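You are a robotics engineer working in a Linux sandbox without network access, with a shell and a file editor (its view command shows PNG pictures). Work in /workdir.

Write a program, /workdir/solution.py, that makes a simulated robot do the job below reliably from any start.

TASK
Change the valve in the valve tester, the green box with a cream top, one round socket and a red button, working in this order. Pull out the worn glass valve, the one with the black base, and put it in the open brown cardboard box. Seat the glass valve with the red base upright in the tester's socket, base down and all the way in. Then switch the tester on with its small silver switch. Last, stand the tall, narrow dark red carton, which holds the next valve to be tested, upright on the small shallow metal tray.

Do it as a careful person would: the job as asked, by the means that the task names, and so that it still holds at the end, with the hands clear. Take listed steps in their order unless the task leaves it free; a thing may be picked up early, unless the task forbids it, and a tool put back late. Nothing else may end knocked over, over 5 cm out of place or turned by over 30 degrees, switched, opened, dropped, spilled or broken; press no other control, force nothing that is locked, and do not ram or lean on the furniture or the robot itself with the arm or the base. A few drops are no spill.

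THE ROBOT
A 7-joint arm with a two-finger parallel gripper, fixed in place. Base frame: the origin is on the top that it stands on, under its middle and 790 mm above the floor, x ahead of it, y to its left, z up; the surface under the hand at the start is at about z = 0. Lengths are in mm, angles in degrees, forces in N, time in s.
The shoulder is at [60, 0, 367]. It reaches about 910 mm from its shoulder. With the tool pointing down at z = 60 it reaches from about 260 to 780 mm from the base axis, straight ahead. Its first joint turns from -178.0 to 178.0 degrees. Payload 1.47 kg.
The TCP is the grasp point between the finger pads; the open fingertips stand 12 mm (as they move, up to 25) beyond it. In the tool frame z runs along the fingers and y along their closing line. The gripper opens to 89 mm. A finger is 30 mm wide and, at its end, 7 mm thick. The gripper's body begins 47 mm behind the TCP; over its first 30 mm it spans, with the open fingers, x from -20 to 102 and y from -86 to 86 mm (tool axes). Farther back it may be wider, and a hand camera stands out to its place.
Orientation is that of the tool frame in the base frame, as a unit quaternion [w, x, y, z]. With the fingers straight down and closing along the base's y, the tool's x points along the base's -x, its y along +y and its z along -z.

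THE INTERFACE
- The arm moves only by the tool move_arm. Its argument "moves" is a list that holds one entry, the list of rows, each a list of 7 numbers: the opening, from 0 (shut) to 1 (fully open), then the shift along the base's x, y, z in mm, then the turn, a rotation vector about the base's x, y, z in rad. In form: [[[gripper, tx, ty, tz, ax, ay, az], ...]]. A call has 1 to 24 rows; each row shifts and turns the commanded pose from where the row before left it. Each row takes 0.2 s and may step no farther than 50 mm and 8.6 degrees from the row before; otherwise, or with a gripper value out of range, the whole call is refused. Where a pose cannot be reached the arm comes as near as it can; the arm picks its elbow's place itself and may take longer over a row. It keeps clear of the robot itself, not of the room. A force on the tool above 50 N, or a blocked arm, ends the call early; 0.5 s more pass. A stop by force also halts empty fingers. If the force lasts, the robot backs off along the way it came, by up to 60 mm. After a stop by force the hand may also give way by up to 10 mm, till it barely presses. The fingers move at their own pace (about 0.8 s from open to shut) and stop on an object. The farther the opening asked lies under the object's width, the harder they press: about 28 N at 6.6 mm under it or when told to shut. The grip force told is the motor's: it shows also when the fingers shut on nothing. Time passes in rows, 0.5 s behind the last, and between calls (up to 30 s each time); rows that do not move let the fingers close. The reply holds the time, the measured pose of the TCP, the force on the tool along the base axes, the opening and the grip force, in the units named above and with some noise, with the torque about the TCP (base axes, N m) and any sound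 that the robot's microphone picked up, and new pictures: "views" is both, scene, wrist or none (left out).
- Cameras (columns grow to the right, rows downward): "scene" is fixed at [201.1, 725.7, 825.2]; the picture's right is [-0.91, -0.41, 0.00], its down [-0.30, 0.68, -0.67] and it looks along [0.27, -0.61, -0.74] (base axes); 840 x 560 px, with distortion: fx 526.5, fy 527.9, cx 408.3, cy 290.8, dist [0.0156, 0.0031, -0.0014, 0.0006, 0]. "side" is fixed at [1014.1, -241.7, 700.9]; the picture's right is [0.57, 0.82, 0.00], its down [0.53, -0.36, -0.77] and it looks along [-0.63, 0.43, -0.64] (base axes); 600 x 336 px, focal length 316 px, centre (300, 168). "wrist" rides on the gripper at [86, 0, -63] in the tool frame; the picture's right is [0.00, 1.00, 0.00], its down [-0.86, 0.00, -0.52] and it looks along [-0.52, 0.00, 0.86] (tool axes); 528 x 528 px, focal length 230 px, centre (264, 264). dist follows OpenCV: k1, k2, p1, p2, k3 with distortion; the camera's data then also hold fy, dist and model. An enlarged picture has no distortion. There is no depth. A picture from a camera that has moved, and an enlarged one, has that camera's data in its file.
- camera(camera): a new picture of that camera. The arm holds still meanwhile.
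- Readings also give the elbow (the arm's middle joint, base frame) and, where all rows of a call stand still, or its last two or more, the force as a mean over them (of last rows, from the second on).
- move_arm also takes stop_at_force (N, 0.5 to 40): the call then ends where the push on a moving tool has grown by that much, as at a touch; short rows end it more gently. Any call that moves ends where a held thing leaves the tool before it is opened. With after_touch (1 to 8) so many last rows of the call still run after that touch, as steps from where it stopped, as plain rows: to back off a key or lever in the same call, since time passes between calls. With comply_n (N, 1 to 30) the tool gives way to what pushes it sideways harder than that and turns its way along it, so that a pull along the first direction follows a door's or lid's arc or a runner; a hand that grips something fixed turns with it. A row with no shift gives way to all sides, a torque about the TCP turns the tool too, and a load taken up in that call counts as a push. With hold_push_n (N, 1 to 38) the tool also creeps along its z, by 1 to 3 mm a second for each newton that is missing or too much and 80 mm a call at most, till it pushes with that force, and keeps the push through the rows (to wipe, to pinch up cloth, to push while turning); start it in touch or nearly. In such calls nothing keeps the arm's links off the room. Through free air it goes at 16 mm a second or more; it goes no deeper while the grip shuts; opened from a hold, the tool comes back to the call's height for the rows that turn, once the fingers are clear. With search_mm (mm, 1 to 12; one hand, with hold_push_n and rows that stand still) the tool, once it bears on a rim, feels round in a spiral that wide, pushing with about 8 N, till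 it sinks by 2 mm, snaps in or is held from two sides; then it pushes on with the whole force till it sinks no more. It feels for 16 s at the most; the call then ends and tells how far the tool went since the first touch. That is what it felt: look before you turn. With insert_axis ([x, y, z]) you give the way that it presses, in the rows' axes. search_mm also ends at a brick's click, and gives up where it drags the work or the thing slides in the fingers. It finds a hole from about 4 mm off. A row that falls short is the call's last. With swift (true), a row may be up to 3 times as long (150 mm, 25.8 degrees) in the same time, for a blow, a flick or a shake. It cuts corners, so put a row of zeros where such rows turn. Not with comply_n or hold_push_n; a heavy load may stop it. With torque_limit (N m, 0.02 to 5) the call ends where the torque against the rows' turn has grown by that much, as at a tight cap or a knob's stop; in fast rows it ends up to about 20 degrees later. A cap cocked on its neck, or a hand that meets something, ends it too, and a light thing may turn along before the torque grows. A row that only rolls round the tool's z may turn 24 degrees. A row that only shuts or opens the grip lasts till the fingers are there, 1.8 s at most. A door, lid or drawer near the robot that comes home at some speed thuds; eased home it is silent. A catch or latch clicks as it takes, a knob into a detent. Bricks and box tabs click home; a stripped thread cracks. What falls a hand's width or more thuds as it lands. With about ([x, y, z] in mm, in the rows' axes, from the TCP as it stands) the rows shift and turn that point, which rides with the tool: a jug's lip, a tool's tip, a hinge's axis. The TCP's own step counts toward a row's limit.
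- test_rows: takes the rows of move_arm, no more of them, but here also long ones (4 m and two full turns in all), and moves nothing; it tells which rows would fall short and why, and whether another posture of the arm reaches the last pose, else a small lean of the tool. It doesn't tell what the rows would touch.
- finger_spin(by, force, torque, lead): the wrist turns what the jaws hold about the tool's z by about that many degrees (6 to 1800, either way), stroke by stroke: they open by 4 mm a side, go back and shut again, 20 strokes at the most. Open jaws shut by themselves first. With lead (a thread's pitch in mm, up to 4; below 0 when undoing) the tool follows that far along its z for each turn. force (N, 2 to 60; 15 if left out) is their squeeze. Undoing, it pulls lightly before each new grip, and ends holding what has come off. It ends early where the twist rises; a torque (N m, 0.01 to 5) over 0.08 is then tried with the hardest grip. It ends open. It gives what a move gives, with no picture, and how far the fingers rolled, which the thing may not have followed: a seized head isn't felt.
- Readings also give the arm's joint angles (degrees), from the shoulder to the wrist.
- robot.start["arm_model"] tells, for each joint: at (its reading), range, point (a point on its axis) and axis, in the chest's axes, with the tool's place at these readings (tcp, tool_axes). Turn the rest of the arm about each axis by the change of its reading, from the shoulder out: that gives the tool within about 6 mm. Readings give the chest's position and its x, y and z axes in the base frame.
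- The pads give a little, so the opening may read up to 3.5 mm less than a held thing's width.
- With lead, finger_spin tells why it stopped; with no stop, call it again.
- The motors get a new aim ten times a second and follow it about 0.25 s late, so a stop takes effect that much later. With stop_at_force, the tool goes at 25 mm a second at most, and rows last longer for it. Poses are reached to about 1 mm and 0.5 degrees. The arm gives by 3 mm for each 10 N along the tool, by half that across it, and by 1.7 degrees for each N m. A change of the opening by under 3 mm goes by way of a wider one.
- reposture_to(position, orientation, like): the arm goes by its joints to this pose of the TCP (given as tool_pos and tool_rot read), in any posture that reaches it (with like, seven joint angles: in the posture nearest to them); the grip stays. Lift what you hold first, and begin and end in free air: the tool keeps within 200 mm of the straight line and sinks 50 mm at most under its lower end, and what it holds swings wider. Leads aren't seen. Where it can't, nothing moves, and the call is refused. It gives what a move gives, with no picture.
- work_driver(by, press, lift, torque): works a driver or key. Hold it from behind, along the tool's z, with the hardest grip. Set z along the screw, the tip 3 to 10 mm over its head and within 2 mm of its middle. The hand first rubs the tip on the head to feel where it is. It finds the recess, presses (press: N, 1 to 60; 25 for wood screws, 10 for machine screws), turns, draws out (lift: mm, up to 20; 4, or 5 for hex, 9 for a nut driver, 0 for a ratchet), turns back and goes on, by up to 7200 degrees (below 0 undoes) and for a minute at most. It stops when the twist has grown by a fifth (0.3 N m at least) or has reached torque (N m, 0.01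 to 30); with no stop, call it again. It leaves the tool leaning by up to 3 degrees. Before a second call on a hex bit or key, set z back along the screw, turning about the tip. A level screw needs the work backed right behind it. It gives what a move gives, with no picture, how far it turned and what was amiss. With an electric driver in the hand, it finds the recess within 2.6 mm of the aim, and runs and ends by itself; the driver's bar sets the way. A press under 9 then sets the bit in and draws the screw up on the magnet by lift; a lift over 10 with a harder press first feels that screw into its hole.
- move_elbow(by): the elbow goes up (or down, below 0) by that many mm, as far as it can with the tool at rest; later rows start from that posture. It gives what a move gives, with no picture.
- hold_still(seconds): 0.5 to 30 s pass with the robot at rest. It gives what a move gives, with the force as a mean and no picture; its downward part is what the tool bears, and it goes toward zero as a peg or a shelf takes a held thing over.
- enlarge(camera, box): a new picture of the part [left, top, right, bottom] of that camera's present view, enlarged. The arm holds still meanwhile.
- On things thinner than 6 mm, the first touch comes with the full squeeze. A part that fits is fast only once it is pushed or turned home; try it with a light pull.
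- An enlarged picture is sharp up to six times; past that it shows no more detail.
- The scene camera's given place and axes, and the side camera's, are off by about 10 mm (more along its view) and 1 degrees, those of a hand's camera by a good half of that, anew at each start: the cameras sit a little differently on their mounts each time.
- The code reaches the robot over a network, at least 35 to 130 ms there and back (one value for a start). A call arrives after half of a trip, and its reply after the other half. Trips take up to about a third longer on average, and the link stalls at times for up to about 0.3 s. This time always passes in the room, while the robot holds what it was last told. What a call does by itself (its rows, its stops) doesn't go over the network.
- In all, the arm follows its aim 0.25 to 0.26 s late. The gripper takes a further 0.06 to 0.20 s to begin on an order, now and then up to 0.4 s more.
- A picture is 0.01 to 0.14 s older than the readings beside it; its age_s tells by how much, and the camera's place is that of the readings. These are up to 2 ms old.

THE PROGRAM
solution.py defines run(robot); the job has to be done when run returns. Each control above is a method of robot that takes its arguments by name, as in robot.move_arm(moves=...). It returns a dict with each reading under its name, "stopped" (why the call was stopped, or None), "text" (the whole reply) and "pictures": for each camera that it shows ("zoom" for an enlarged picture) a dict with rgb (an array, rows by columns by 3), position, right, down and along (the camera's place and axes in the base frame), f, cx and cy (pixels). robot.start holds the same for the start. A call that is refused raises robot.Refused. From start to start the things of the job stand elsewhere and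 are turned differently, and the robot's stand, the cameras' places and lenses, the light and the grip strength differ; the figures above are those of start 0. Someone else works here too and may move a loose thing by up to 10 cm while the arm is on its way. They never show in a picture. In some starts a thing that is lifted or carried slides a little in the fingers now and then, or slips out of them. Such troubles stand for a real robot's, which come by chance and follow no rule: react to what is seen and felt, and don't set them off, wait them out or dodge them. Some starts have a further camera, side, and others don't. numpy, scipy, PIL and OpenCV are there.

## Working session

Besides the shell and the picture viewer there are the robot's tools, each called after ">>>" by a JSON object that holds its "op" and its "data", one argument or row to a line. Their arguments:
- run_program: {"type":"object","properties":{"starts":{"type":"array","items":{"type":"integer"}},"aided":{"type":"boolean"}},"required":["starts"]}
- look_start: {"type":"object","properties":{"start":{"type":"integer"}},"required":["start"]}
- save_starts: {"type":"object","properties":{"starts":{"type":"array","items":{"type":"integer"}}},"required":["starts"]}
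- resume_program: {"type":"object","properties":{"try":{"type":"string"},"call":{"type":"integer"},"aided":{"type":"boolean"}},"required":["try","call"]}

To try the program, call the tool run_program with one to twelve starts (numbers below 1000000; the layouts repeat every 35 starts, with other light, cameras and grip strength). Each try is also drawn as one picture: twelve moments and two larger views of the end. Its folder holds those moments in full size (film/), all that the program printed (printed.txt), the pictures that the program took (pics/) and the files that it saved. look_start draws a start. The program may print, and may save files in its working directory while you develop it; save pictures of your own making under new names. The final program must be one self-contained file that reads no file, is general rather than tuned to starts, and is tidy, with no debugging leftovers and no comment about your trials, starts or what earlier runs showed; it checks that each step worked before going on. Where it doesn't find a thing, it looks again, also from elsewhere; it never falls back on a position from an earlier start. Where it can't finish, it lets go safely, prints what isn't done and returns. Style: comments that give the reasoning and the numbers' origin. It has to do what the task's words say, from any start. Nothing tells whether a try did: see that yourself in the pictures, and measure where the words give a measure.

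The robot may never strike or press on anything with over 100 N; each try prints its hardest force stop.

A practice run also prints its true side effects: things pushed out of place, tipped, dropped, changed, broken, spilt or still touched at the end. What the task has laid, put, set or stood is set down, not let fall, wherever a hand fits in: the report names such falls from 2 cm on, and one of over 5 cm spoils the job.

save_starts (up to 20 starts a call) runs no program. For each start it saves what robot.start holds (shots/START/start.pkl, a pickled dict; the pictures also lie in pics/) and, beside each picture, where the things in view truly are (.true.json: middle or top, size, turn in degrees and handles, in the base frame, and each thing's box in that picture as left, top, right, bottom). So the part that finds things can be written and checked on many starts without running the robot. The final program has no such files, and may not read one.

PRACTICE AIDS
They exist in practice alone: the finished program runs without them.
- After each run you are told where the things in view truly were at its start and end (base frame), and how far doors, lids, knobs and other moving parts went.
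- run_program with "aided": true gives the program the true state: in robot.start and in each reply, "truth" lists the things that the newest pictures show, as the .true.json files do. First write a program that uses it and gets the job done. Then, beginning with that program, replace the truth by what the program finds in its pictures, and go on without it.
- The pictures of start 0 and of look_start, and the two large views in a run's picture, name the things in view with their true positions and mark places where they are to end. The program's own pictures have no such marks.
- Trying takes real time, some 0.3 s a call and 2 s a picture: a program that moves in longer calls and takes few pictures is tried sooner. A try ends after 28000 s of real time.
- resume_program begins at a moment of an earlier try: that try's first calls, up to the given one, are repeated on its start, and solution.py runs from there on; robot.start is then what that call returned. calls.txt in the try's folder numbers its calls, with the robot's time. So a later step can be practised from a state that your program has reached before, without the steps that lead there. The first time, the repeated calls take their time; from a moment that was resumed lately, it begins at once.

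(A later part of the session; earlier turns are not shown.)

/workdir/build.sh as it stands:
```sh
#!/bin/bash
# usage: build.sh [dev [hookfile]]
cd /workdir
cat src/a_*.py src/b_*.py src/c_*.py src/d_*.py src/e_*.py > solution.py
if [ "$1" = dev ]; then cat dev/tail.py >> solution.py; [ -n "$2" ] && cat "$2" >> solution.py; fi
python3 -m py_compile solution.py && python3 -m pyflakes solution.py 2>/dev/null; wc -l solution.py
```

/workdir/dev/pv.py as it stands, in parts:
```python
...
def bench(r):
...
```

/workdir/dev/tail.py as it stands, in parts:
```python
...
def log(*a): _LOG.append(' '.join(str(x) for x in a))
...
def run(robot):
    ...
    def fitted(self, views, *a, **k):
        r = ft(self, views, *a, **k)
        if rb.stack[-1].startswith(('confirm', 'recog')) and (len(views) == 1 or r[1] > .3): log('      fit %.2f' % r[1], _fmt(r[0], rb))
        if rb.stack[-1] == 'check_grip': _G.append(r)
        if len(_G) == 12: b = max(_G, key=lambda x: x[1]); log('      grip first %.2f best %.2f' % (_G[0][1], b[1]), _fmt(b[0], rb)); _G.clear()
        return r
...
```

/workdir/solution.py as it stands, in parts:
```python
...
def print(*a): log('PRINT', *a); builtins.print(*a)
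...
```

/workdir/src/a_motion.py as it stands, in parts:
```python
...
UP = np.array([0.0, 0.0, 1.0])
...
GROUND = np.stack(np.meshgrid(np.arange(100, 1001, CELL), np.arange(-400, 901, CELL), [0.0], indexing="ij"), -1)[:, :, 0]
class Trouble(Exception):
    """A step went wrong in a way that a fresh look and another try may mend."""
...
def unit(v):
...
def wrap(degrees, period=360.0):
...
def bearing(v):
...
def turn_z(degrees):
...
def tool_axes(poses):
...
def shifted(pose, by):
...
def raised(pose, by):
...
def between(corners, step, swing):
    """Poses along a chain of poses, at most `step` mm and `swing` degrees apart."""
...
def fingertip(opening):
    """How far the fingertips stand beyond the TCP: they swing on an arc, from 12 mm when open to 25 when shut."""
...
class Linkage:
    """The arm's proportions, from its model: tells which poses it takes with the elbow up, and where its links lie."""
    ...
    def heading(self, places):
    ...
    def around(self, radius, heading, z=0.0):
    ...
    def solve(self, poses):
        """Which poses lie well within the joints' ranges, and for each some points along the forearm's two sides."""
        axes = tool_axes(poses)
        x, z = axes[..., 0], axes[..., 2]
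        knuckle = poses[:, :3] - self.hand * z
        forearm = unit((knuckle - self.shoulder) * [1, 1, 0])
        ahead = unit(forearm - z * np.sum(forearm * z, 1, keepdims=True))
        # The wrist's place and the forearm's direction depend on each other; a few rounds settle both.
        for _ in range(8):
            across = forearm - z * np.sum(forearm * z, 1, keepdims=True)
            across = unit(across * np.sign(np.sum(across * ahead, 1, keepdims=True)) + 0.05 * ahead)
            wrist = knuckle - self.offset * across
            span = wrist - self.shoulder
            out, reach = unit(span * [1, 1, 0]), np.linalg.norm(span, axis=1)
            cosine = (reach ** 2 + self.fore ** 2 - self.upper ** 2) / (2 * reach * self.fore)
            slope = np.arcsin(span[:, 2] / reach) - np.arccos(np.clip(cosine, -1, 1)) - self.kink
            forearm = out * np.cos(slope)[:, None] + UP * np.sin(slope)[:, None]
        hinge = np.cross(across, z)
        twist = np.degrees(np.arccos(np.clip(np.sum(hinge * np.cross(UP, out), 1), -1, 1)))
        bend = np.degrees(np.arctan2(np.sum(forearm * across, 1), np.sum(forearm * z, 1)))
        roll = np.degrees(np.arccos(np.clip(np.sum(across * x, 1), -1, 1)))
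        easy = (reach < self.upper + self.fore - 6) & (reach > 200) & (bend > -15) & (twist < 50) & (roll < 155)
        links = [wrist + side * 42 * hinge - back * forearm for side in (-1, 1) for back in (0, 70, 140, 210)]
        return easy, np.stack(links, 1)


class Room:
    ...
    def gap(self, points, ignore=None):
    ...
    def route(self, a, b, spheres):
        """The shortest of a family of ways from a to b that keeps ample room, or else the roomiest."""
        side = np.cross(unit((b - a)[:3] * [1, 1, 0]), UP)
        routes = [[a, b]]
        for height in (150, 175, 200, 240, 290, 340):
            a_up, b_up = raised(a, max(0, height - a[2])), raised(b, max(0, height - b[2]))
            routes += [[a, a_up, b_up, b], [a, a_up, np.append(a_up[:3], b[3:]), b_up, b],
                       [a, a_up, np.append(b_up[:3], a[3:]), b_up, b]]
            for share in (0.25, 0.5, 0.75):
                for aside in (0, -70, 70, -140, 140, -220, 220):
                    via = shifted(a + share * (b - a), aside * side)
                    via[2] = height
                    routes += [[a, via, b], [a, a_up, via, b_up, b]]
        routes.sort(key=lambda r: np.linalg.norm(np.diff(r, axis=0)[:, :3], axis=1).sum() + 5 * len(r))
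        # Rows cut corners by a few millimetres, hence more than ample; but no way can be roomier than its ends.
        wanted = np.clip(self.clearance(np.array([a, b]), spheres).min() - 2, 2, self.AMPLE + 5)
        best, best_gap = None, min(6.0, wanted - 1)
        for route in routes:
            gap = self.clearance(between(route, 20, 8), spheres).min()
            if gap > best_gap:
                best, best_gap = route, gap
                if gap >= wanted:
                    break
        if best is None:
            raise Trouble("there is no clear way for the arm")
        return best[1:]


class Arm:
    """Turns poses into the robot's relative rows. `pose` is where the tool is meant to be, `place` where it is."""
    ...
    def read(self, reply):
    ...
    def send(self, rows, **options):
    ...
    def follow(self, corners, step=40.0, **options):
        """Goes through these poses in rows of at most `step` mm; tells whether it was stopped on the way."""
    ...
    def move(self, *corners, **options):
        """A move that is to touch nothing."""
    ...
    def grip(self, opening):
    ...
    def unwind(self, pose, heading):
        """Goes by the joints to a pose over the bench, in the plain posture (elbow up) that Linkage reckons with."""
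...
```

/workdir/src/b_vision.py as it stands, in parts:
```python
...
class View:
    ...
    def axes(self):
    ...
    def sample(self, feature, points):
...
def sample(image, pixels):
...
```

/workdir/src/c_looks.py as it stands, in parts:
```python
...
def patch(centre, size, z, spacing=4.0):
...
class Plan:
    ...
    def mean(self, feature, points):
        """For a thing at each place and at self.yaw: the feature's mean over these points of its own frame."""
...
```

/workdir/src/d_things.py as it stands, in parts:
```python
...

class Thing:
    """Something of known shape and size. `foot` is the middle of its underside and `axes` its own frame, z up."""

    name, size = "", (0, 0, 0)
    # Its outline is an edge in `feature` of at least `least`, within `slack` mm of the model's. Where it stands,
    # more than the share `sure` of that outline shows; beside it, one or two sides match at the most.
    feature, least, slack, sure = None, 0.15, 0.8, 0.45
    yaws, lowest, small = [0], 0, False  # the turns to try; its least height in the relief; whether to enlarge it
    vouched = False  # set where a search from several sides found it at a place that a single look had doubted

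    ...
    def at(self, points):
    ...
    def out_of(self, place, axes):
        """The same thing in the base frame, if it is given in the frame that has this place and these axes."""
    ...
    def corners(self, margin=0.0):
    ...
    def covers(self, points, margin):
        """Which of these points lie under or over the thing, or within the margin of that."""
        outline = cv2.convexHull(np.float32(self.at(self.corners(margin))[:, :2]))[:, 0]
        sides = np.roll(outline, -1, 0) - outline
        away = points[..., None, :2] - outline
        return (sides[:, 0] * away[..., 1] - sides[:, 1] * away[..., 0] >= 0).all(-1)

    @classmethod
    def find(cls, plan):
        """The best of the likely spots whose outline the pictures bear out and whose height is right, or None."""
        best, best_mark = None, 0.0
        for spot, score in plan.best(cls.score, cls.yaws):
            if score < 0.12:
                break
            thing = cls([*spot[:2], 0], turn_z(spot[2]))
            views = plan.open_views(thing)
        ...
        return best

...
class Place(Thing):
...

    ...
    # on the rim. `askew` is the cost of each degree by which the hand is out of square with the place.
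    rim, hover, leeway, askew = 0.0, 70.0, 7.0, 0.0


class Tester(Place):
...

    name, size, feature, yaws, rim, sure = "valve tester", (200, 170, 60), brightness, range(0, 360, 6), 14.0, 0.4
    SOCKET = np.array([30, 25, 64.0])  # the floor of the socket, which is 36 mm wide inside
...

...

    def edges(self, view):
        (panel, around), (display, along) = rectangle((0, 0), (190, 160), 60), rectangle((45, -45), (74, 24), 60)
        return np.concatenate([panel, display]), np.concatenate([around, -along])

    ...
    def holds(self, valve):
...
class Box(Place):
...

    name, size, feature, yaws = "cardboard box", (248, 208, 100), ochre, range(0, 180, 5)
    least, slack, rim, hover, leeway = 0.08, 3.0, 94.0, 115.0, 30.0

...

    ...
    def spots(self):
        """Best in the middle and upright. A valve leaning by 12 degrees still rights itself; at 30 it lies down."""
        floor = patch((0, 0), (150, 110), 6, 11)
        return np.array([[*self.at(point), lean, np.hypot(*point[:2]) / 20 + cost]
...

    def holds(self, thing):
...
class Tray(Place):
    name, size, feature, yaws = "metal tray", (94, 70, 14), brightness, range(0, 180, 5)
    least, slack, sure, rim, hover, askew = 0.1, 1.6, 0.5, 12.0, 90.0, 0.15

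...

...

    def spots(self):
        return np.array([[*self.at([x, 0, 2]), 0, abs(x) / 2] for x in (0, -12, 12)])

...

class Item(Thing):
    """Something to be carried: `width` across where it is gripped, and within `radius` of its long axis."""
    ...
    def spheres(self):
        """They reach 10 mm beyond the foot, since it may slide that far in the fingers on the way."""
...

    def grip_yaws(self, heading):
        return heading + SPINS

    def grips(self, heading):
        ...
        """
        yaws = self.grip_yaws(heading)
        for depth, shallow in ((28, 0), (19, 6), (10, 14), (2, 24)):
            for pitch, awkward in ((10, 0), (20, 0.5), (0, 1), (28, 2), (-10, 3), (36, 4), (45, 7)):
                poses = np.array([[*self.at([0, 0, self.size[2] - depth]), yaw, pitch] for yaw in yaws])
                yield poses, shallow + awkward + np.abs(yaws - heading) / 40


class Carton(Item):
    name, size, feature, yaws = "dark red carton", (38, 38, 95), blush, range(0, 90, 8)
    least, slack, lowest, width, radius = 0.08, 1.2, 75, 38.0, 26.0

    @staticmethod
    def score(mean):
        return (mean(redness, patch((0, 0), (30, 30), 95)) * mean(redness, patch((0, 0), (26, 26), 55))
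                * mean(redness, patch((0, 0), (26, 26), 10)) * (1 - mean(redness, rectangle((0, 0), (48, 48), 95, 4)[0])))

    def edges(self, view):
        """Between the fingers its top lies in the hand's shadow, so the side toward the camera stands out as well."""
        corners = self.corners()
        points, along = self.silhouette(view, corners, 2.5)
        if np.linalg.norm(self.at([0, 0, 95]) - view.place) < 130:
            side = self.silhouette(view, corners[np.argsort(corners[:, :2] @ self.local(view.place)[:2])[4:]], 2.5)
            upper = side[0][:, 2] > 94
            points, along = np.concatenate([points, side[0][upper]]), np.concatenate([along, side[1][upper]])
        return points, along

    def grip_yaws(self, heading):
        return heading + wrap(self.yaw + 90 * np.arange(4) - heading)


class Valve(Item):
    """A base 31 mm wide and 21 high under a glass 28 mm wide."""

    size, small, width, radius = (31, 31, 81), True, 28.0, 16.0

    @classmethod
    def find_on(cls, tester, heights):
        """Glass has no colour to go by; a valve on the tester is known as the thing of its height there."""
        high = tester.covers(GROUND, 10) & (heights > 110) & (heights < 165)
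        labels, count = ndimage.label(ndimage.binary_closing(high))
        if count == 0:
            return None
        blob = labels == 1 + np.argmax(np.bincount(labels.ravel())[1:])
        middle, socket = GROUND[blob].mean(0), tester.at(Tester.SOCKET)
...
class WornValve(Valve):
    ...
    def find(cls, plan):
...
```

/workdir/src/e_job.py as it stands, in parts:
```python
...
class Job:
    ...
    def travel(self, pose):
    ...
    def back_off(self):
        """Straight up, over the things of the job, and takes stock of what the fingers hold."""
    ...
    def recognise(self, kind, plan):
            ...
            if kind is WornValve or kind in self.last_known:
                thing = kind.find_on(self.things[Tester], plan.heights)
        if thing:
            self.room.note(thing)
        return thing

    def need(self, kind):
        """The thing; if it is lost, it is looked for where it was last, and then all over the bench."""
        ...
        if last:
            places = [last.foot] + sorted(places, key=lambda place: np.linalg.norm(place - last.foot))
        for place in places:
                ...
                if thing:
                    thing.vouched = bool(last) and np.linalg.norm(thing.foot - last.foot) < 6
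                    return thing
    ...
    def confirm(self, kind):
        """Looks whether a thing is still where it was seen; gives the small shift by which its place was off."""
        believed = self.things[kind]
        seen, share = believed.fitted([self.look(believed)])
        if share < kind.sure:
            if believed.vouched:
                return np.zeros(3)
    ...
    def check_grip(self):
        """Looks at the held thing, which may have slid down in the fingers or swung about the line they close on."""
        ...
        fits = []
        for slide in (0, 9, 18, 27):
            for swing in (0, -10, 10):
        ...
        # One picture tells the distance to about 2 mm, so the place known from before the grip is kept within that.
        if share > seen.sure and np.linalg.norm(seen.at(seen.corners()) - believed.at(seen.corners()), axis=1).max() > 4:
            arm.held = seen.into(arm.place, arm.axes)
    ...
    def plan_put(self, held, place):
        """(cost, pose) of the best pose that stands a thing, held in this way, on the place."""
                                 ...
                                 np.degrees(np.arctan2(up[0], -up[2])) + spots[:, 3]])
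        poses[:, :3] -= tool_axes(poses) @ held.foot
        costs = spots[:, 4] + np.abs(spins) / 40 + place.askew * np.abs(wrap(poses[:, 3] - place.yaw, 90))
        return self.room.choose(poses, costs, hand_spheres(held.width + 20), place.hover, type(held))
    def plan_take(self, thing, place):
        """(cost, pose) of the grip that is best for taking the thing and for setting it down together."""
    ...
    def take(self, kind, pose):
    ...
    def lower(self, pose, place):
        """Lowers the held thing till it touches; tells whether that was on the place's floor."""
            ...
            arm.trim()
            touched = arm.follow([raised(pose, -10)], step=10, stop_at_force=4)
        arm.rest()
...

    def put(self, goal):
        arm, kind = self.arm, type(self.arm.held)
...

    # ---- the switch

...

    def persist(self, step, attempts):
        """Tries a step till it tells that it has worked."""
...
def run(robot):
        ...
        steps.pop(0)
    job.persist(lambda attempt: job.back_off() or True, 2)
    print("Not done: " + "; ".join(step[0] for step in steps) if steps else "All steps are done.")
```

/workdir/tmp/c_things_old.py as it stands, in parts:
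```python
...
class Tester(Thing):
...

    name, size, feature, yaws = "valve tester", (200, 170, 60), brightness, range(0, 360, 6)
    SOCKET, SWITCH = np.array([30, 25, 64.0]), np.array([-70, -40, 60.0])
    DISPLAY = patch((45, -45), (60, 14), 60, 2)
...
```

```bash
cd /workdir; cat src/a_motion.py > solution.py; cat >> solution.py <<'E'
def run(robot):
    np.set_printoptions(precision=0,suppress=True,linewidth=200)
    arm=Arm(robot); lk=Linkage(robot.start)
    P=lambda r,h,z,s,p: np.append(lk.around(r,h,z),[h+s,p])
    arm.unwind(P(380,-6,350,0,25),-6); arm.move(P(380,45,350,0,25))
    for a in [(480,45,220,0,10),(480,45,220,0,40),(480,45,220,0,65),(480,45,220,25,65),(480,45,220,50,55),(480,45,220,80,50),(480,45,220,0,55),(480,45,220,0,-25),(450,45,220,0,-50),(480,45,220,60,-25),(480,45,220,0,65),(480,45,220,0,-25),(480,45,220,-120,-25),(480,45,220,0,65),(400,45,220,0,60),(620,45,220,0,65)]:
        p=P(*a); t=arm.reply['clock']; st=arm.follow([p]); print(a,st,np.array(arm.reply['joint angles']),np.array(arm.reply['elbow']),arm.place-p[:3],round(arm.reply['clock']-t,1),(arm.reply['stopped'] or '')[:60])
E
```

```text
(no output)
```

>>> {"op": "run_program", "data": {
  "starts": [0],
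  "aided": true
}}

```text
start 0: the program ran to its end; ended at 47 s after 19 calls; force stops 0; side effects: none; picture: runs/010_start0/film.png
truly, at the start (base frame, mm): power valve middle [732.0, -53.0, 105.0], turned -45.0 degrees; mailing carton middle [406.0, 449.0, 50.0], turned -66.0 degrees; power valve middle [515.0, 224.0, 41.0], turned -153.0 degrees; valve tester socket top [732.0, -53.0, 63.0], turned -135.0 degrees; valve tester power switch middle [753.0, 68.0, 72.0], turned to -0.0 degrees (shut 0.0, open 50.0); boxed power valve middle [625.0, 99.0, 48.0], turned 45.0 degrees; parts tray middle [691.0, 161.0, 7.0], turned -42.0 degrees; metronome pendulum catch middle [446.0, 148.0, 202.0], turned to -0.0 degrees (shut 0.0, open 70.0); soldering station heat knob middle [527.0, -209.0, 62.0], turned to 0.0 degrees (shut 0.0, open 270.0); jack plug with its wire hooked on middle [235.0, -128.0, 88.0], turned -135.0 degrees; soldering iron middle [412.0, 13.0, 43.0], turned -135.0 degrees; fume extractor fan wheel middle [432.0, -346.0, 115.0], turned to 0.0 degrees (shut 0.0, open 360.0); soldering station power switch middle [577.0, -155.0, 64.0], turned to -0.0 degrees (shut 0.0, open 50.0); solder wire dispenser middle [371.0, -102.0, 31.0], turned -135.0 degrees; metronome pendulum middle [440.0, 154.0, 131.0], turned to 0.0 degrees (shut -28.0, open 28.0); spring vice sprung jaw middle [218.0, -135.0, 77.0], slid to 0.5 (shut 0.0, open 16.0)
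truly, at the end (base frame, mm): power valve middle [732.0, -53.0, 105.0], turned -45.0 degrees; mailing carton middle [406.0, 449.0, 50.0], turned -66.0 degrees; power valve middle [515.0, 224.0, 41.0], turned -153.0 degrees; valve tester socket top [732.0, -53.0, 63.0], turned -135.0 degrees; valve tester power switch middle [753.0, 68.0, 72.0], turned to -0.0 degrees (shut 0.0, open 50.0); boxed power valve middle [625.0, 99.0, 48.0], turned 45.0 degrees; parts tray middle [691.0, 161.0, 7.0], turned -42.0 degrees; radio microphone pack middle [597.0, 343.0, 28.0], turned -135.0 degrees; radio microphone pack middle [647.0, 393.0, 28.0], turned -135.0 degrees; radio microphone pack middle [650.0, 290.0, 28.0], turned -135.0 degrees; radio microphone pack middle [700.0, 340.0, 28.0], turned -135.0 degrees; metronome pendulum catch middle [446.0, 148.0, 202.0], turned to -0.0 degrees (shut 0.0, open 70.0); yellow test lead second plug middle [707.0, 446.0, 8.0], turned -137.0 degrees; yellow test lead first plug middle [756.0, 496.0, 8.0], turned -137.0 degrees; metronome middle [471.0, 123.0, 105.0], turned -135.0 degrees; battery meter test button middle [724.0, 229.0, 29.0], slid to -0.0 (shut 0.0, open 2.0)
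truly, parts that move: valve tester power switch turns from 0 (shut) to 50 (open) degrees: -0 at the start, -0 to -0 on the way, -0 at the end; metronome pendulum catch turns from 0 (shut) to 70 (open) degrees: -0 at the start, -0 to -0 on the way, -0 at the end; soldering station heat knob turns from 0 (shut) to 270 (open) degrees: 0 at the start, 0 to 0 on the way, 0 at the end; fume extractor fan wheel turns from 0 (shut) to 360 (open) degrees: 0 at the start, 0 to 0 on the way, 0 at the end; soldering station power switch turns from 0 (shut) to 50 (open) degrees: -0 at the start, -0 to -0 on the way, -0 at the end; metronome pendulum turns from -28 (shut) to 28 (open) degrees: 0 at the start, 0 to 0 on the way, 0 at the end; spring vice sprung jaw slides from 0 (shut) to 16 (open) mm: 0.5 at the start, 0.5 to 0.5 on the way, 0.5 at the end; metronome winding key turns from 0 (shut) to 360 (open) degrees: -0 at the start, -0 to -0 on the way, -0 at the end
(480, 45, 220, 0, 10) False [ -2.   7.  47. 134. -10.  31.   8.] [134.  33. 651.] [0. 0. 0.] 1.7 
(480, 45, 220, 0, 40) False [ 50.   4.  -5. 156.  -3. -20.   3.] [110.  52. 654.] [-0. -0.  1.] 2.1 
(480, 45, 220, 0, 65) False [ 49.  27.  -5. 158.  -1. -71.   2.] [182. 136. 603.] [-0. -1.  0.] 1.4 
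(480, 45, 220, 25, 65) False [ 34.  30. -12. 149. -48. -69.   5.] [223.  98. 597.] [-0. -1.  0.] 1.4 
(480, 45, 220, 50, 55) False [ 29.  33. -16. 124. -93. -62.  29.] [243.  88. 586.] [ 0. -1.  0.] 1.5 
(480, 45, 220, 80, 50) False [  32.   48.  -17.   90. -118.  -78.   39.] [282. 123. 525.] [ 0. -0.  1.] 1.6 
(480, 45, 220, 0, 55) False [ 52.  16.  -8. 160.  -3. -51.   3.] [146.  95. 633.] [-0. -1. -0.] 2.9 
(480, 45, 220, 0, -25) False [38. 28.  8. 95. -4. 81.  3.] [200. 120. 599.] [-0. -1.  0.] 2.9 
(450, 45, 220, 0, -50) False [ 40.  47.   8.  71.  -4. 112.   3.] [248. 170. 529.] [-1. -1.  0.] 1.6 
(480, 45, 220, 60, -25) False [ 38.  22.  18. 108. -27.  70. -37.] [173. 107. 622.] [ 1. -0. -0.] 2.4 
(480, 45, 220, 0, 65) False [  5.  36.  43. 158.   7. -72. -25.] [257.  51. 582.] [ 0. -0. -0.] 4.4 
(480, 45, 220, 0, -25) False [41. 28.  4. 95. -2. 81.  2.] [197. 122. 599.] [ 0. -1. -0.] 3.8 
(480, 45, 220, -120, -25) False [ 41.   6.  -3. 132.  39.  38.  83.] [124.  53. 654.] [ 0. -1. -0.] 4.0 
(480, 45, 220, 0, 65) False [ 98.  47. -57. 158. -10. -74.  40.] [ 68. 237. 546.] [-0. -1.  0.] 5.7 
(400, 45, 220, 0, 60) False [106.  40. -63. 172. -14. -77.  36.] [ 51. 213. 574.] [-1. -1. -1.] 1.2 
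(620, 45, 220, 0, 65) False [ 87.  53. -53. 130. -16. -57.  46.] [117. 250. 519.] [ 1. -0. -2.] 1.8
```

```bash
cd /workdir; python3 - <<'E'
s=open('src/a_motion.py').read()
s=s.replace('''        easy = (reach < self.upper + self.fore - 6) & (reach > 200) & (bend > -15) & (twist < 50) & (roll < 155)
''','''        # Near a straight wrist, a sideways lean would spin the forearm; well bent back, the wrist may twist far.
        easy = ((reach < self.upper + self.fore - 6) & (reach > 200) & (bend > -78) & (roll < 155)
                & (twist < np.where(bend < -30, 110, 50)))
''')
s=s.replace('''                       [a, a_up, np.append(b_up[:3], a[3:]), b_up, b]]
''','''                       [a, a_up, np.append(b_up[:3], a[3:]), b_up, b], [a, a_up, ahead(a_up), ahead(b_up), b_up, b]]
''')
s=s.replace('''        side = np.cross(unit((b - a)[:3] * [1, 1, 0]), UP)
''','''        def ahead(pose):
            return np.append(pose[:3], [self.linkage.heading(pose[:3]), pose[4]])

        side = np.cross(unit((b - a)[:3] * [1, 1, 0]), UP)
''')
open('src/a_motion.py','w').write(s)

s=open('src/d_things.py').read()
s=s.replace('''class Item(Thing):''','''class Bench(Place):
    """Bare bench between the things of the job, where a thing can be stood up, turned or left."""

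    name, leeway = "bench", 12.0

    def __init__(self, room, near):
        super().__init__(near, np.eye(3))
        things = [thing for kind, thing in room.things.items() if kind is not Lamp]
        known = np.concatenate([[near]] + [thing.at(thing.corners()) for thing in things])
        # The bench is convex, so it extends under all that lies between things that stand on it.
        bare = within(known, GROUND) & (ndimage.maximum_filter(room.heights, 17) < 10)
        for thing in things:
            bare &= ~thing.covers(GROUND, 45)
        self.bare = GROUND[::4, ::4][bare[::4, ::4]]
        self.costs = np.linalg.norm(self.bare - near, axis=1) / 100 + (100 - room.gap(self.bare + 100 * UP)) / 5

    def spots(self):
        """Upright if at all possible; else lying along the arm, from where it is easiest to stand up."""
        rows = [[*spot, lean, cost + extra] for spot, cost in zip(self.bare, self.costs)
                for lean, extra in ((0, 0), (90, 60), (-90, 60))]
        return np.reshape(rows, (-1, 5))


class Item(Thing):''')
s=s.replace('''        outline = cv2.convexHull(np.float32(self.at(self.corners(margin))[:, :2]))[:, 0]
        sides = np.roll(outline, -1, 0) - outline
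        away = points[..., None, :2] - outline
        return (sides[:, 0] * away[..., 1] - sides[:, 1] * away[..., 0] >= 0).all(-1)
''','''        return within(self.at(self.corners(margin)), points)
''')
s=s.replace('''class Thing:
''','''def within(corners, points):
    """Which points lie within the corners' convex hull, seen from above."""
    outline = cv2.convexHull(np.float32(corners[:, :2]))[:, 0]
    sides = np.roll(outline, -1, 0) - outline
    away = points[..., None, :2] - outline
    return (sides[:, 0] * away[..., 1] - sides[:, 1] * away[..., 0] >= 0).all(-1)


class Thing:
''',1)
s=s.replace('''        yaws = self.grip_yaws(heading)
        for depth''','''        if not self.upright:
            yield from self.lying_grips(heading)
            return
        yaws = self.grip_yaws(heading)
        for depth''')
s=s.replace('''                yield poses, shallow + awkward + np.abs(yaws - heading) / 40
''','''                yield poses, shallow + awkward + np.abs(yaws - heading) / 40

    def lying_grips(self, heading):
        """The hand leans so that a quarter turn about the closing line stands the thing up, or else stays steep."""
        floor, toward_top = self.middle[2] - self.size[0] / 2, bearing(self.axes[:, 2])
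        for side, pitch in ((0, -25), (180, 60), (0, -33), (180, 48), (0, -15), (0, 0), (180, 0), (0, 20), (180, 20)):
            # The fingers' lower corners stay 3.5 mm over what it lies on.
            lowest = fingertip(self.width) * np.cos(np.radians(pitch)) + 15 * abs(np.sin(np.radians(pitch)))
            spin = wrap(toward_top + side - heading)
            pose = [*self.at([0, 0, self.size[2] - 30])[:2], floor + lowest + 3.5, heading + spin, pitch]
            yield np.array([pose]), np.array([abs(spin) / 40])

    @classmethod
    def find_fallen(cls, plan, room):
        """Standing or lying anywhere: a blob of its size in the relief that the room doesn't account for."""
        labels, count = ndimage.label(ndimage.binary_closing(room.gap(GROUND + plan.heights[..., None] * UP) > 12))
        guesses = []
        for blob in (labels == label for label in range(1, count + 1)):
            if not 12 <= blob.sum() <= 350:
                continue
            cells = GROUND[blob]
            middle = cells.mean(0)
            floor = max([0] + [thing.floor for thing in room.things.values()
                               if isinstance(thing, Place) and thing.covers(middle, 0)])
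            if np.percentile(plan.heights[blob], 80) - floor > 0.65 * cls.size[2]:
                guesses += [cls(middle + floor * UP, turn_z(yaw)) for yaw in cls.yaws[::3]]
                continue
            along = np.linalg.eigh(np.cov(cells.T))[1][:, 2]
            middle += along * np.percentile((cells - middle) @ along, [2, 98]).mean() + (floor + cls.size[0] / 2) * UP
            guesses += [cls(middle - way * cls.size[2] / 2, np.column_stack([UP, np.cross(way, UP), way]))
                        for way in (along, -along)]
        marks = [guess.likeness(plan.views) for guess in guesses]
        return guesses[np.argmax(marks)] if marks and max(marks) > 0.3 else None

    def shows(self, views, feature, z):
        """The feature's mean on its long axis at this height, over all pictures."""
        values = np.array([view.sample(feature, self.at(patch((0, 0), (8, 8), z))) for view in views])
        return np.nansum(values) / max(1, np.isfinite(values).sum())
''')
s=s.replace("    rim, hover, leeway, askew = 0.0, 70.0, 7.0, 0.0\n","    floor, rim, hover, leeway, askew = 0.0, 0.0, 70.0, 7.0, 0.0\n")
s=s.replace('''name, size, feature, yaws, rim, sure = "valve tester", (200, 170, 60), brightness, range(0, 360, 6), 14.0, 0.4''','''name, size, feature, yaws = "valve tester", (200, 170, 60), brightness, range(0, 360, 6)
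    sure, floor, rim = 0.4, 60.0, 14.0''')
s=s.replace("least, slack, rim, hover, leeway = 0.08, 3.0, 94.0, 115.0, 30.0","least, slack, floor, rim, hover, leeway = 0.08, 3.0, 6.0, 94.0, 115.0, 30.0")
s=s.replace("floor = patch((0, 0), (150, 110), 6, 11)","floor = patch((0, 0), (150, 110), self.floor, 11)")
s=s.replace("least, slack, sure, rim, hover, askew = 0.1, 1.6, 0.5, 12.0, 90.0, 0.15","least, slack, sure, floor, rim, hover, askew = 0.1, 1.6, 0.5, 2.0, 12.0, 90.0, 0.15")
s=s.replace("[[*self.at([x, 0, 2]), 0, abs(x) / 2]","[[*self.at([x, 0, self.floor]), 0, abs(x) / 2]")
s=s.replace('''    def grip_yaws(self, heading):
        return heading + wrap(''','''    def likeness(self, views):
        return self.shows(views, redness, 50)

    def grip_yaws(self, heading):
        return heading + wrap(''')
s=s.replace('''    def edges(self, view):
        """The base's near lower''','''    def likeness(self, views):
        return self.shows(views, redness, 10) * (1 - self.shows(views, redness, 65))

    def edges(self, view):
        """The base's near lower''')
s=s.replace('''    def find(cls, plan):
        return None
''','''    def find(cls, plan):
        return None

    def likeness(self, views):
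        return 0.5 + self.shows(views, darkness, 10) - self.shows(views, darkness, 70)
''')
open('src/d_things.py','w').write(s)

s=open('src/e_job.py').read()
s=s.replace('''                thing = kind.find_on(self.things[Tester], plan.heights)
''','''                thing = kind.find_on(self.things[Tester], plan.heights)
        if not thing and issubclass(kind, Item) and kind in self.last_known:
            thing = kind.find_fallen(plan, self.room)
''')
s=s.replace("thing.vouched = bool(last) and np.linalg.norm(thing.foot - last.foot) < 6","thing.vouched = bool(last) and np.linalg.norm(thing.middle - last.middle) < 6")
s=s.replace("places = [last.foot] + sorted(places, key=lambda place: np.linalg.norm(place - last.foot))","places = [last.middle] + sorted(places, key=lambda place: np.linalg.norm(place - last.middle))")
s=s.replace('''        believed = self.things[kind]
        seen, share''','''        believed = self.things[kind]
        if not believed.upright:
            return np.zeros(3)
        seen, share''')
s=s.replace("for slide in (0, 9, 18, 27):","for slide in (0, 8, -8, 16, -16, 24):")
s=s.replace(".max() > 4:",".max() > 4.5:")
s=s.replace('''        poses[:, :3] -= tool_axes(poses) @ held.foot
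''','''        axes = tool_axes(poses)
        poses[:, :2] -= axes[:, :2] @ held.middle
        poses[:, 2] -= (axes[:, 2] @ held.at(held.corners()).T).min(1)
''')
s=s.replace("raised(pose, -10)], step=10","raised(pose, -20)], step=10")
a=s.index('    def put(self, goal):'); b=s.index('    # ---- the switch')
s=s[:a]+'''    def put(self, place):
        arm, kind = self.arm, type(self.arm.held)

        def hover(nudge):
            pose = self.plan_put(arm.held, place)[1]
            if pose is None:
                raise Trouble(f"the hand has no room at the {place.name}")
            pose = shifted(pose, turn_z(pose[3]) @ [*nudge, 0])
            self.travel(raised(pose, place.hover))
            return pose

        pose = hover((0, 0))
        if type(place) is not Bench:
            self.confirm(type(place))
            place = self.things[type(place)]
        # If it meets a rim, it has either just slid or the aim is off by more than the socket's play of 2.5 mm.
        for nudge in ((0, 0), (0, 0), (3, 0), (-3, 0), (0, 3), (0, -3), (6, 0), (-6, 0)):
            # With the hand leaning far, the camera sees the held thing end on.
            if kind is not WornValve and abs(pose[4]) < 47 and arm.held.out_of(arm.place, arm.axes).axes[2, 2] > 0.8:
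                self.check_grip()
            pose = hover(nudge)
            if self.lower(pose, place):
                break
            arm.move(raised(pose, place.hover), step=20)
        else:
            raise Trouble(f"the {kind.name} doesn't go down on the {place.name}")
        thing = self.things[kind] = arm.held.out_of(pose[:3], tool_axes(pose))
        arm.held = None
        arm.grip(kind.width + 20)
        arm.move(raised(pose, place.hover), step=20)
        if type(place) is Bench:
            self.last_known[kind] = self.things.pop(kind)
        elif kind is not WornValve:
            self.confirm(kind)

    def bring(self, kind, goal):
        """One try at getting a thing to its place; tells whether it is there.

        A thing that lies, or that no one grip can both take and put, first goes to a free spot of the bench.
        """
        arm, place = self.arm, self.need(goal)
        if not arm.held:
            thing = self.need(kind)
            if place.holds(thing):
                return True
            pose = self.plan_take(thing, place)[1] if thing.upright else None
            if pose is None:
                del self.things[kind]
                place = Bench(self.room, thing.middle * [1, 1, 0])
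                self.things[kind] = thing
                pose = self.plan_take(thing, place)[1]
            if pose is None:
                self.last_known[kind] = self.things.pop(kind)
                raise Trouble(f"the hand has no room to take the {kind.name}")
            self.take(kind, pose)
        elif self.plan_put(arm.held, place)[1] is None:
            place = Bench(self.room, self.last_known[kind].middle * [1, 1, 0])
        self.put(place)
        return kind in self.things and self.things[goal].holds(self.things[kind])

'''+s[b:]
s=s.replace('''    def persist(self''','''    def finish(self, attempt):
        """Leaves the hand empty and clear. What it still holds is set on a free spot, or failing that where it is."""
        arm = self.arm
        if arm.held and attempt < 2:
            self.put(Bench(self.room, self.last_known[type(arm.held)].middle * [1, 1, 0]))
        elif arm.held:
            arm.follow([raised(arm.pose, 20 - arm.pose[2])], step=10, stop_at_force=4)
            width, arm.held = arm.held.width, None
            arm.grip(width + 20)
        self.back_off()
        return True

    def persist(self''')
s=s.replace("job.persist(lambda attempt: job.back_off() or True, 2)","job.persist(job.finish, 4)")
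open('src/e_job.py','w').write(s)
s=open('dev/tail.py').read().replace("len(_G) == 12","len(_G) == 18")
open('dev/tail.py','w').write(s)
E
cat > dev/hook_drop.py <<'E'
def HOOK(rb):
    so=[t for t in rb.start['truth'] if t['name']=='mailing carton']
    key=int(so[0]['centre'][0]) if so else 0
    plan={430:(WornValve,.0,45),456:(WornValve,.5,0),494:(RedValve,.3,0),390:(RedValve,.0,0),397:(Carton,.2,0),425:(Carton,.0,0)}
    which=plan.get(key); log('HOOK',key,which); put=Job.put; done=[]
    def put2(self,place):
        arm=self.arm
        if which and type(arm.held) is which[0] and not done:
            done.append(1); pose=raised(self.plan_put(arm.held,place)[1],place.hover)
            P=between([arm.pose]+self.room.route(arm.pose,pose,self.spheres()),10,4); p=P[int(which[1]*len(P))].copy()
            p[:3]+=which[2]*self.things[Tester].axes[:,0]*-1; p[4]+=28
            self.travel(p); arm.opening=60; h=arm.held; arm.held=None; arm.send([[0]*6]); arm.held=h; arm.grip(0)
        return put(self,place)
    Job.put=put2
E
./build.sh dev dev/hook_drop.py; cd dev; python3 t_plan.py ../runs/007_start5 ../runs/007_start1
```

```text
1513 solution.py
box [-1.9  1.6] tray [-1.3  0.3] carton [ 0.2 -0.3] red [ 1.4 -1. ] worn [0. 0.] 
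007_start5 22s
  WornValve cost 3.7 [732.  -53.  117.  -44.5  10. ] gap 17 -> [448.5 472.1  59.   60.6  10. ] gap 22  route 2 zmax 200 0.4s 0.1s
  RedValve cost 11.9 [518.4 204.   53.   44.  -10. ] gap 18 -> [ 732.   -53.   117.  -134.5  -10. ] gap 15  route 1 zmax 187 0.4s 0.0s
  Carton cost 17.9 [589.2  17.7  67.   98.9  20. ] gap 8 -> [689.7 161.3  69.   44.4  20. ] gap 26  route 1 zmax 159 0.5s 0.0s
box [0.9 3.5] tray [-1.8  0.5] carton [ 0.4 -0.6] red [-1.7  1.7] worn [0. 0.] 
007_start1 23s
  WornValve cost 3.4 [732.  -53.  117.  -44.5  10. ] gap 17 -> [433.5 477.3  59.   51.9  10. ] gap 25  route 2 zmax 200 0.5s 0.1s
  RedValve cost 5.8 [320.3 343.7  53.   62.8  10. ] gap 19 -> [732.  -53.  117.   -4.5  10. ] gap 14  route 2 zmax 200 0.3s 0.2s
  Carton cost 1.6 [593.4 221.4  67.   32.   10. ] gap 42 -> [689.2 161.5  69.   44.4  10. ] gap 27  route 1 zmax 159 0.2s 0.0s
```

```bash
cd /workdir; ls; cat build.sh; wc -l src/*.py dev/*.py solution.py; ls runs | tail -20; cat dev/hook_drop.py; cat dev/tail.py
```

```text
__pycache__
build.sh
dev
pics
runs
shots
solution.py
src
start0
tmp
#!/bin/bash
# usage: build.sh [dev [hookfile]]
cd /workdir
cat src/a_*.py src/b_*.py src/c_*.py src/d_*.py src/e_*.py > solution.py
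if [ "$1" = dev ]; then cat dev/tail.py >> solution.py; [ -n "$2" ] && cat "$2" >> solution.py; fi
python3 -m py_compile solution.py && python3 -m pyflakes solution.py 2>/dev/null; wc -l solution.py
   321 src/a_motion.py
   163 src/b_vision.py
   179 src/c_looks.py
   411 src/d_things.py
   355 src/e_job.py
   161 dev/aided.py
    83 dev/base.py
     9 dev/boxreach.py
     5 dev/calls.py
     8 dev/camv.py
    13 dev/chk_link.py
    16 dev/cube.py
    19 dev/digest.py
    36 dev/hand.py
    14 dev/hook_drop.py
     9 dev/inhand.py
    22 dev/lamp.py
    17 dev/logs.py
    15 dev/mont.py
    14 dev/moved.py
    18 dev/planchk.py
    18 dev/planchk3.py
    41 dev/pv.py
     8 dev/showlog.py
    13 dev/summ.py
    16 dev/t_all.py
    14 dev/t_box0.py
    15 dev/t_box1.py
     7 dev/t_box2.py
    21 dev/t_col.py
    15 dev/t_conf.py
    11 dev/t_disp.py
    11 dev/t_find.py
    13 dev/t_hand.py
    15 dev/t_hand2.py
     8 dev/t_hand3.py
     6 dev/t_hand4.py
    12 dev/t_left.py
    20 dev/t_mvs.py
    13 dev/t_panel0.py
    12 dev/t_panel1.py
    21 dev/t_plan.py
    10 dev/t_red0.py
    11 dev/t_red1.py
    11 dev/t_tray.py
    12 dev/t_worn0.py
    70 dev/tail.py
  1513 solution.py
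  3825 total
002_start0
003_start0
004_start0
005_start0
006_start13
006_start3
007_start1
007_start11
007_start4
007_start5
007_start7
007_start9
008_start3
009_start10
009_start12
009_start14
009_start2
009_start6
009_start8
010_start0
def HOOK(rb):
    so=[t for t in rb.start['truth'] if t['name']=='mailing carton']
    key=int(so[0]['centre'][0]) if so else 0
    plan={430:(WornValve,.0,45),456:(WornValve,.5,0),494:(RedValve,.3,0),390:(RedValve,.0,0),397:(Carton,.2,0),425:(Carton,.0,0)}
    which=plan.get(key); log('HOOK',key,which); put=Job.put; done=[]
    def put2(self,place):
        arm=self.arm
        if which and type(arm.held) is which[0] and not done:
            done.append(1); pose=raised(self.plan_put(arm.held,place)[1],place.hover)
            P=between([arm.pose]+self.room.route(arm.pose,pose,self.spheres()),10,4); p=P[int(which[1]*len(P))].copy()
            p[:3]+=which[2]*self.things[Tester].axes[:,0]*-1; p[4]+=28
            self.travel(p); arm.opening=60; h=arm.held; arm.held=None; arm.send([[0]*6]); arm.held=h; arm.grip(0)
        return put(self,place)
    Job.put=put2


# ======== DEV ONLY
import pickle, time, traceback, builtins
np.set_printoptions(precision=1, suppress=True, linewidth=200)
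_LOG = []
def log(*a): _LOG.append(' '.join(str(x) for x in a))
def print(*a): log('PRINT', *a); builtins.print(*a)
class Rec:
    def __init__(s, robot): s.r = robot; s.start = robot.start; s.Refused = robot.Refused; s.log = [('start', {}, robot.start, 'start')]; s.stack = ['']; s.truth = robot.start.get('truth', []); s.clock = 0
    def __getattr__(s, n):
        def f(**k):
            r = getattr(s.r, n)(**k); s.log.append((n, k, r, s.stack[-1])); s.clock = r.get('clock', s.clock)
            if r.get('pictures'): s.truth = r.get('truth', [])
            if r.get('stopped'): log('    STOP', len(s.log) - 1, r['stopped'][:90], r.get('tool_pos'), r.get('force'), r.get('width'))
            snd = [l for l in r.get('text', '').split('\n') if 'sound' in l]
            if snd: log('    SOUND', len(s.log) - 1, snd)
            return r
        return f
    def save(s):
        for n, k, r, t in s.log:
            for c, p in (r.get('pictures') or {}).items():
                if 'rgb' in p: p['png'] = cv2.imencode('.png', p.pop('rgb'))[1]
        pickle.dump(s.log, open('log.pkl', 'wb')); open('trace.txt', 'w').write('\n'.join(_LOG) + '\n')
_TN = {'Box': 'mailing carton', 'Carton': 'boxed power valve', 'Tray': 'parts tray', 'RedValve': 'power valve', 'WornValve': 'power valve', 'Tester': 'valve tester socket'}
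def _fmt(x, rb=None):
    if isinstance(x, type): return x.__name__
    if isinstance(x, Thing):
        o = '%s%s y%.0f t%.0f' % (type(x).__name__, x.foot, x.yaw, np.degrees(np.arccos(np.clip(x.axes[2, 2], -1, 1))))
        c = [t for t in (rb.truth if rb else []) if t['name'] == _TN.get(type(x).__name__)]
        if c:
            m = x.at(Tester.SOCKET) if isinstance(x, Tester) else x.middle
            t = min(c, key=lambda t: np.linalg.norm(np.array(t.get('centre', t.get('top'))) - m)); o += ' err%s tt%s' % (m - t.get('centre', t.get('top')), t.get('tilt'))
        return o
    if isinstance(x, tuple): return '(' + ', '.join(_fmt(y, rb) for y in x) + ')'
    if isinstance(x, (float, np.floating)): return '%.2f' % x
    if isinstance(x, (Plan, View, list)): return type(x).__name__
    return str(x)
def _trace(rb, cls, name, quiet=False, after=None):
    f = getattr(cls, name)
    def g(self, *a, **k):
        tag = name + ''.join('_' + x.__name__ for x in a[:1] if isinstance(x, type)); rb.stack.append(tag); t = time.process_time(); i = len(rb.log); out = '!'
        try:
            out = f(self, *a, **k); return out
        finally:
            rb.stack.pop()
            if not quiet: log('[%d-%d t%.0f c%.1f] %s(%s) -> %s %s' % (i, len(rb.log) - 1, rb.clock, time.process_time() - t, name, ', '.join(_fmt(x) for x in a), _fmt(out, rb), after(self, *a) if after else ''))
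    setattr(cls, name, g)
_run = run
def run(robot):
    rb = Rec(robot); t0 = time.time()
    for n in ('survey', 'recognise', 'confirm', 'plan_take', 'take', 'put', 'switch_on', 'back_off'): _trace(rb, Job, n)
    for n in ('look_from', 'need'): _trace(rb, Job, n, quiet=True)
    _trace(rb, Job, 'check_grip', after=lambda j: _fmt(j.arm.held.out_of(j.arm.place, j.arm.axes), rb) if j.arm.held else '')
    _trace(rb, Job, 'lower', after=lambda j, p, pl: '%s gap %.0f' % (j.arm.place - p[:3], j.room.clearance(p[None], hand_spheres(50))[0]))
    ft = Thing.fitted
    def fitted(self, views, *a, **k):
        r = ft(self, views, *a, **k)
        if rb.stack[-1].startswith(('confirm', 'recog')) and (len(views) == 1 or r[1] > .3): log('      fit %.2f' % r[1], _fmt(r[0], rb))
        if rb.stack[-1] == 'check_grip': _G.append(r)
        if len(_G) == 18: b = max(_G, key=lambda x: x[1]); log('      grip first %.2f best %.2f' % (_G[0][1], b[1]), _fmt(b[0], rb)); _G.clear()
        return r
    _G = []; Thing.fitted = fitted
    on = Tester.is_on
    def is_on(self, view): log('      display %.2f' % np.percentile(np.nan_to_num(view.sample(ochre, self.at(self.DISPLAY))), 90)); return on(self, view)
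    Tester.is_on = is_on
    if 'HOOK' in globals(): HOOK(rb)
    try: _run(rb)
    except Exception: log(traceback.format_exc()); builtins.print(traceback.format_exc()[-900:])
    finally: log('real %.0f clock %.0f' % (time.time() - t0, rb.clock)); rb.save()
```

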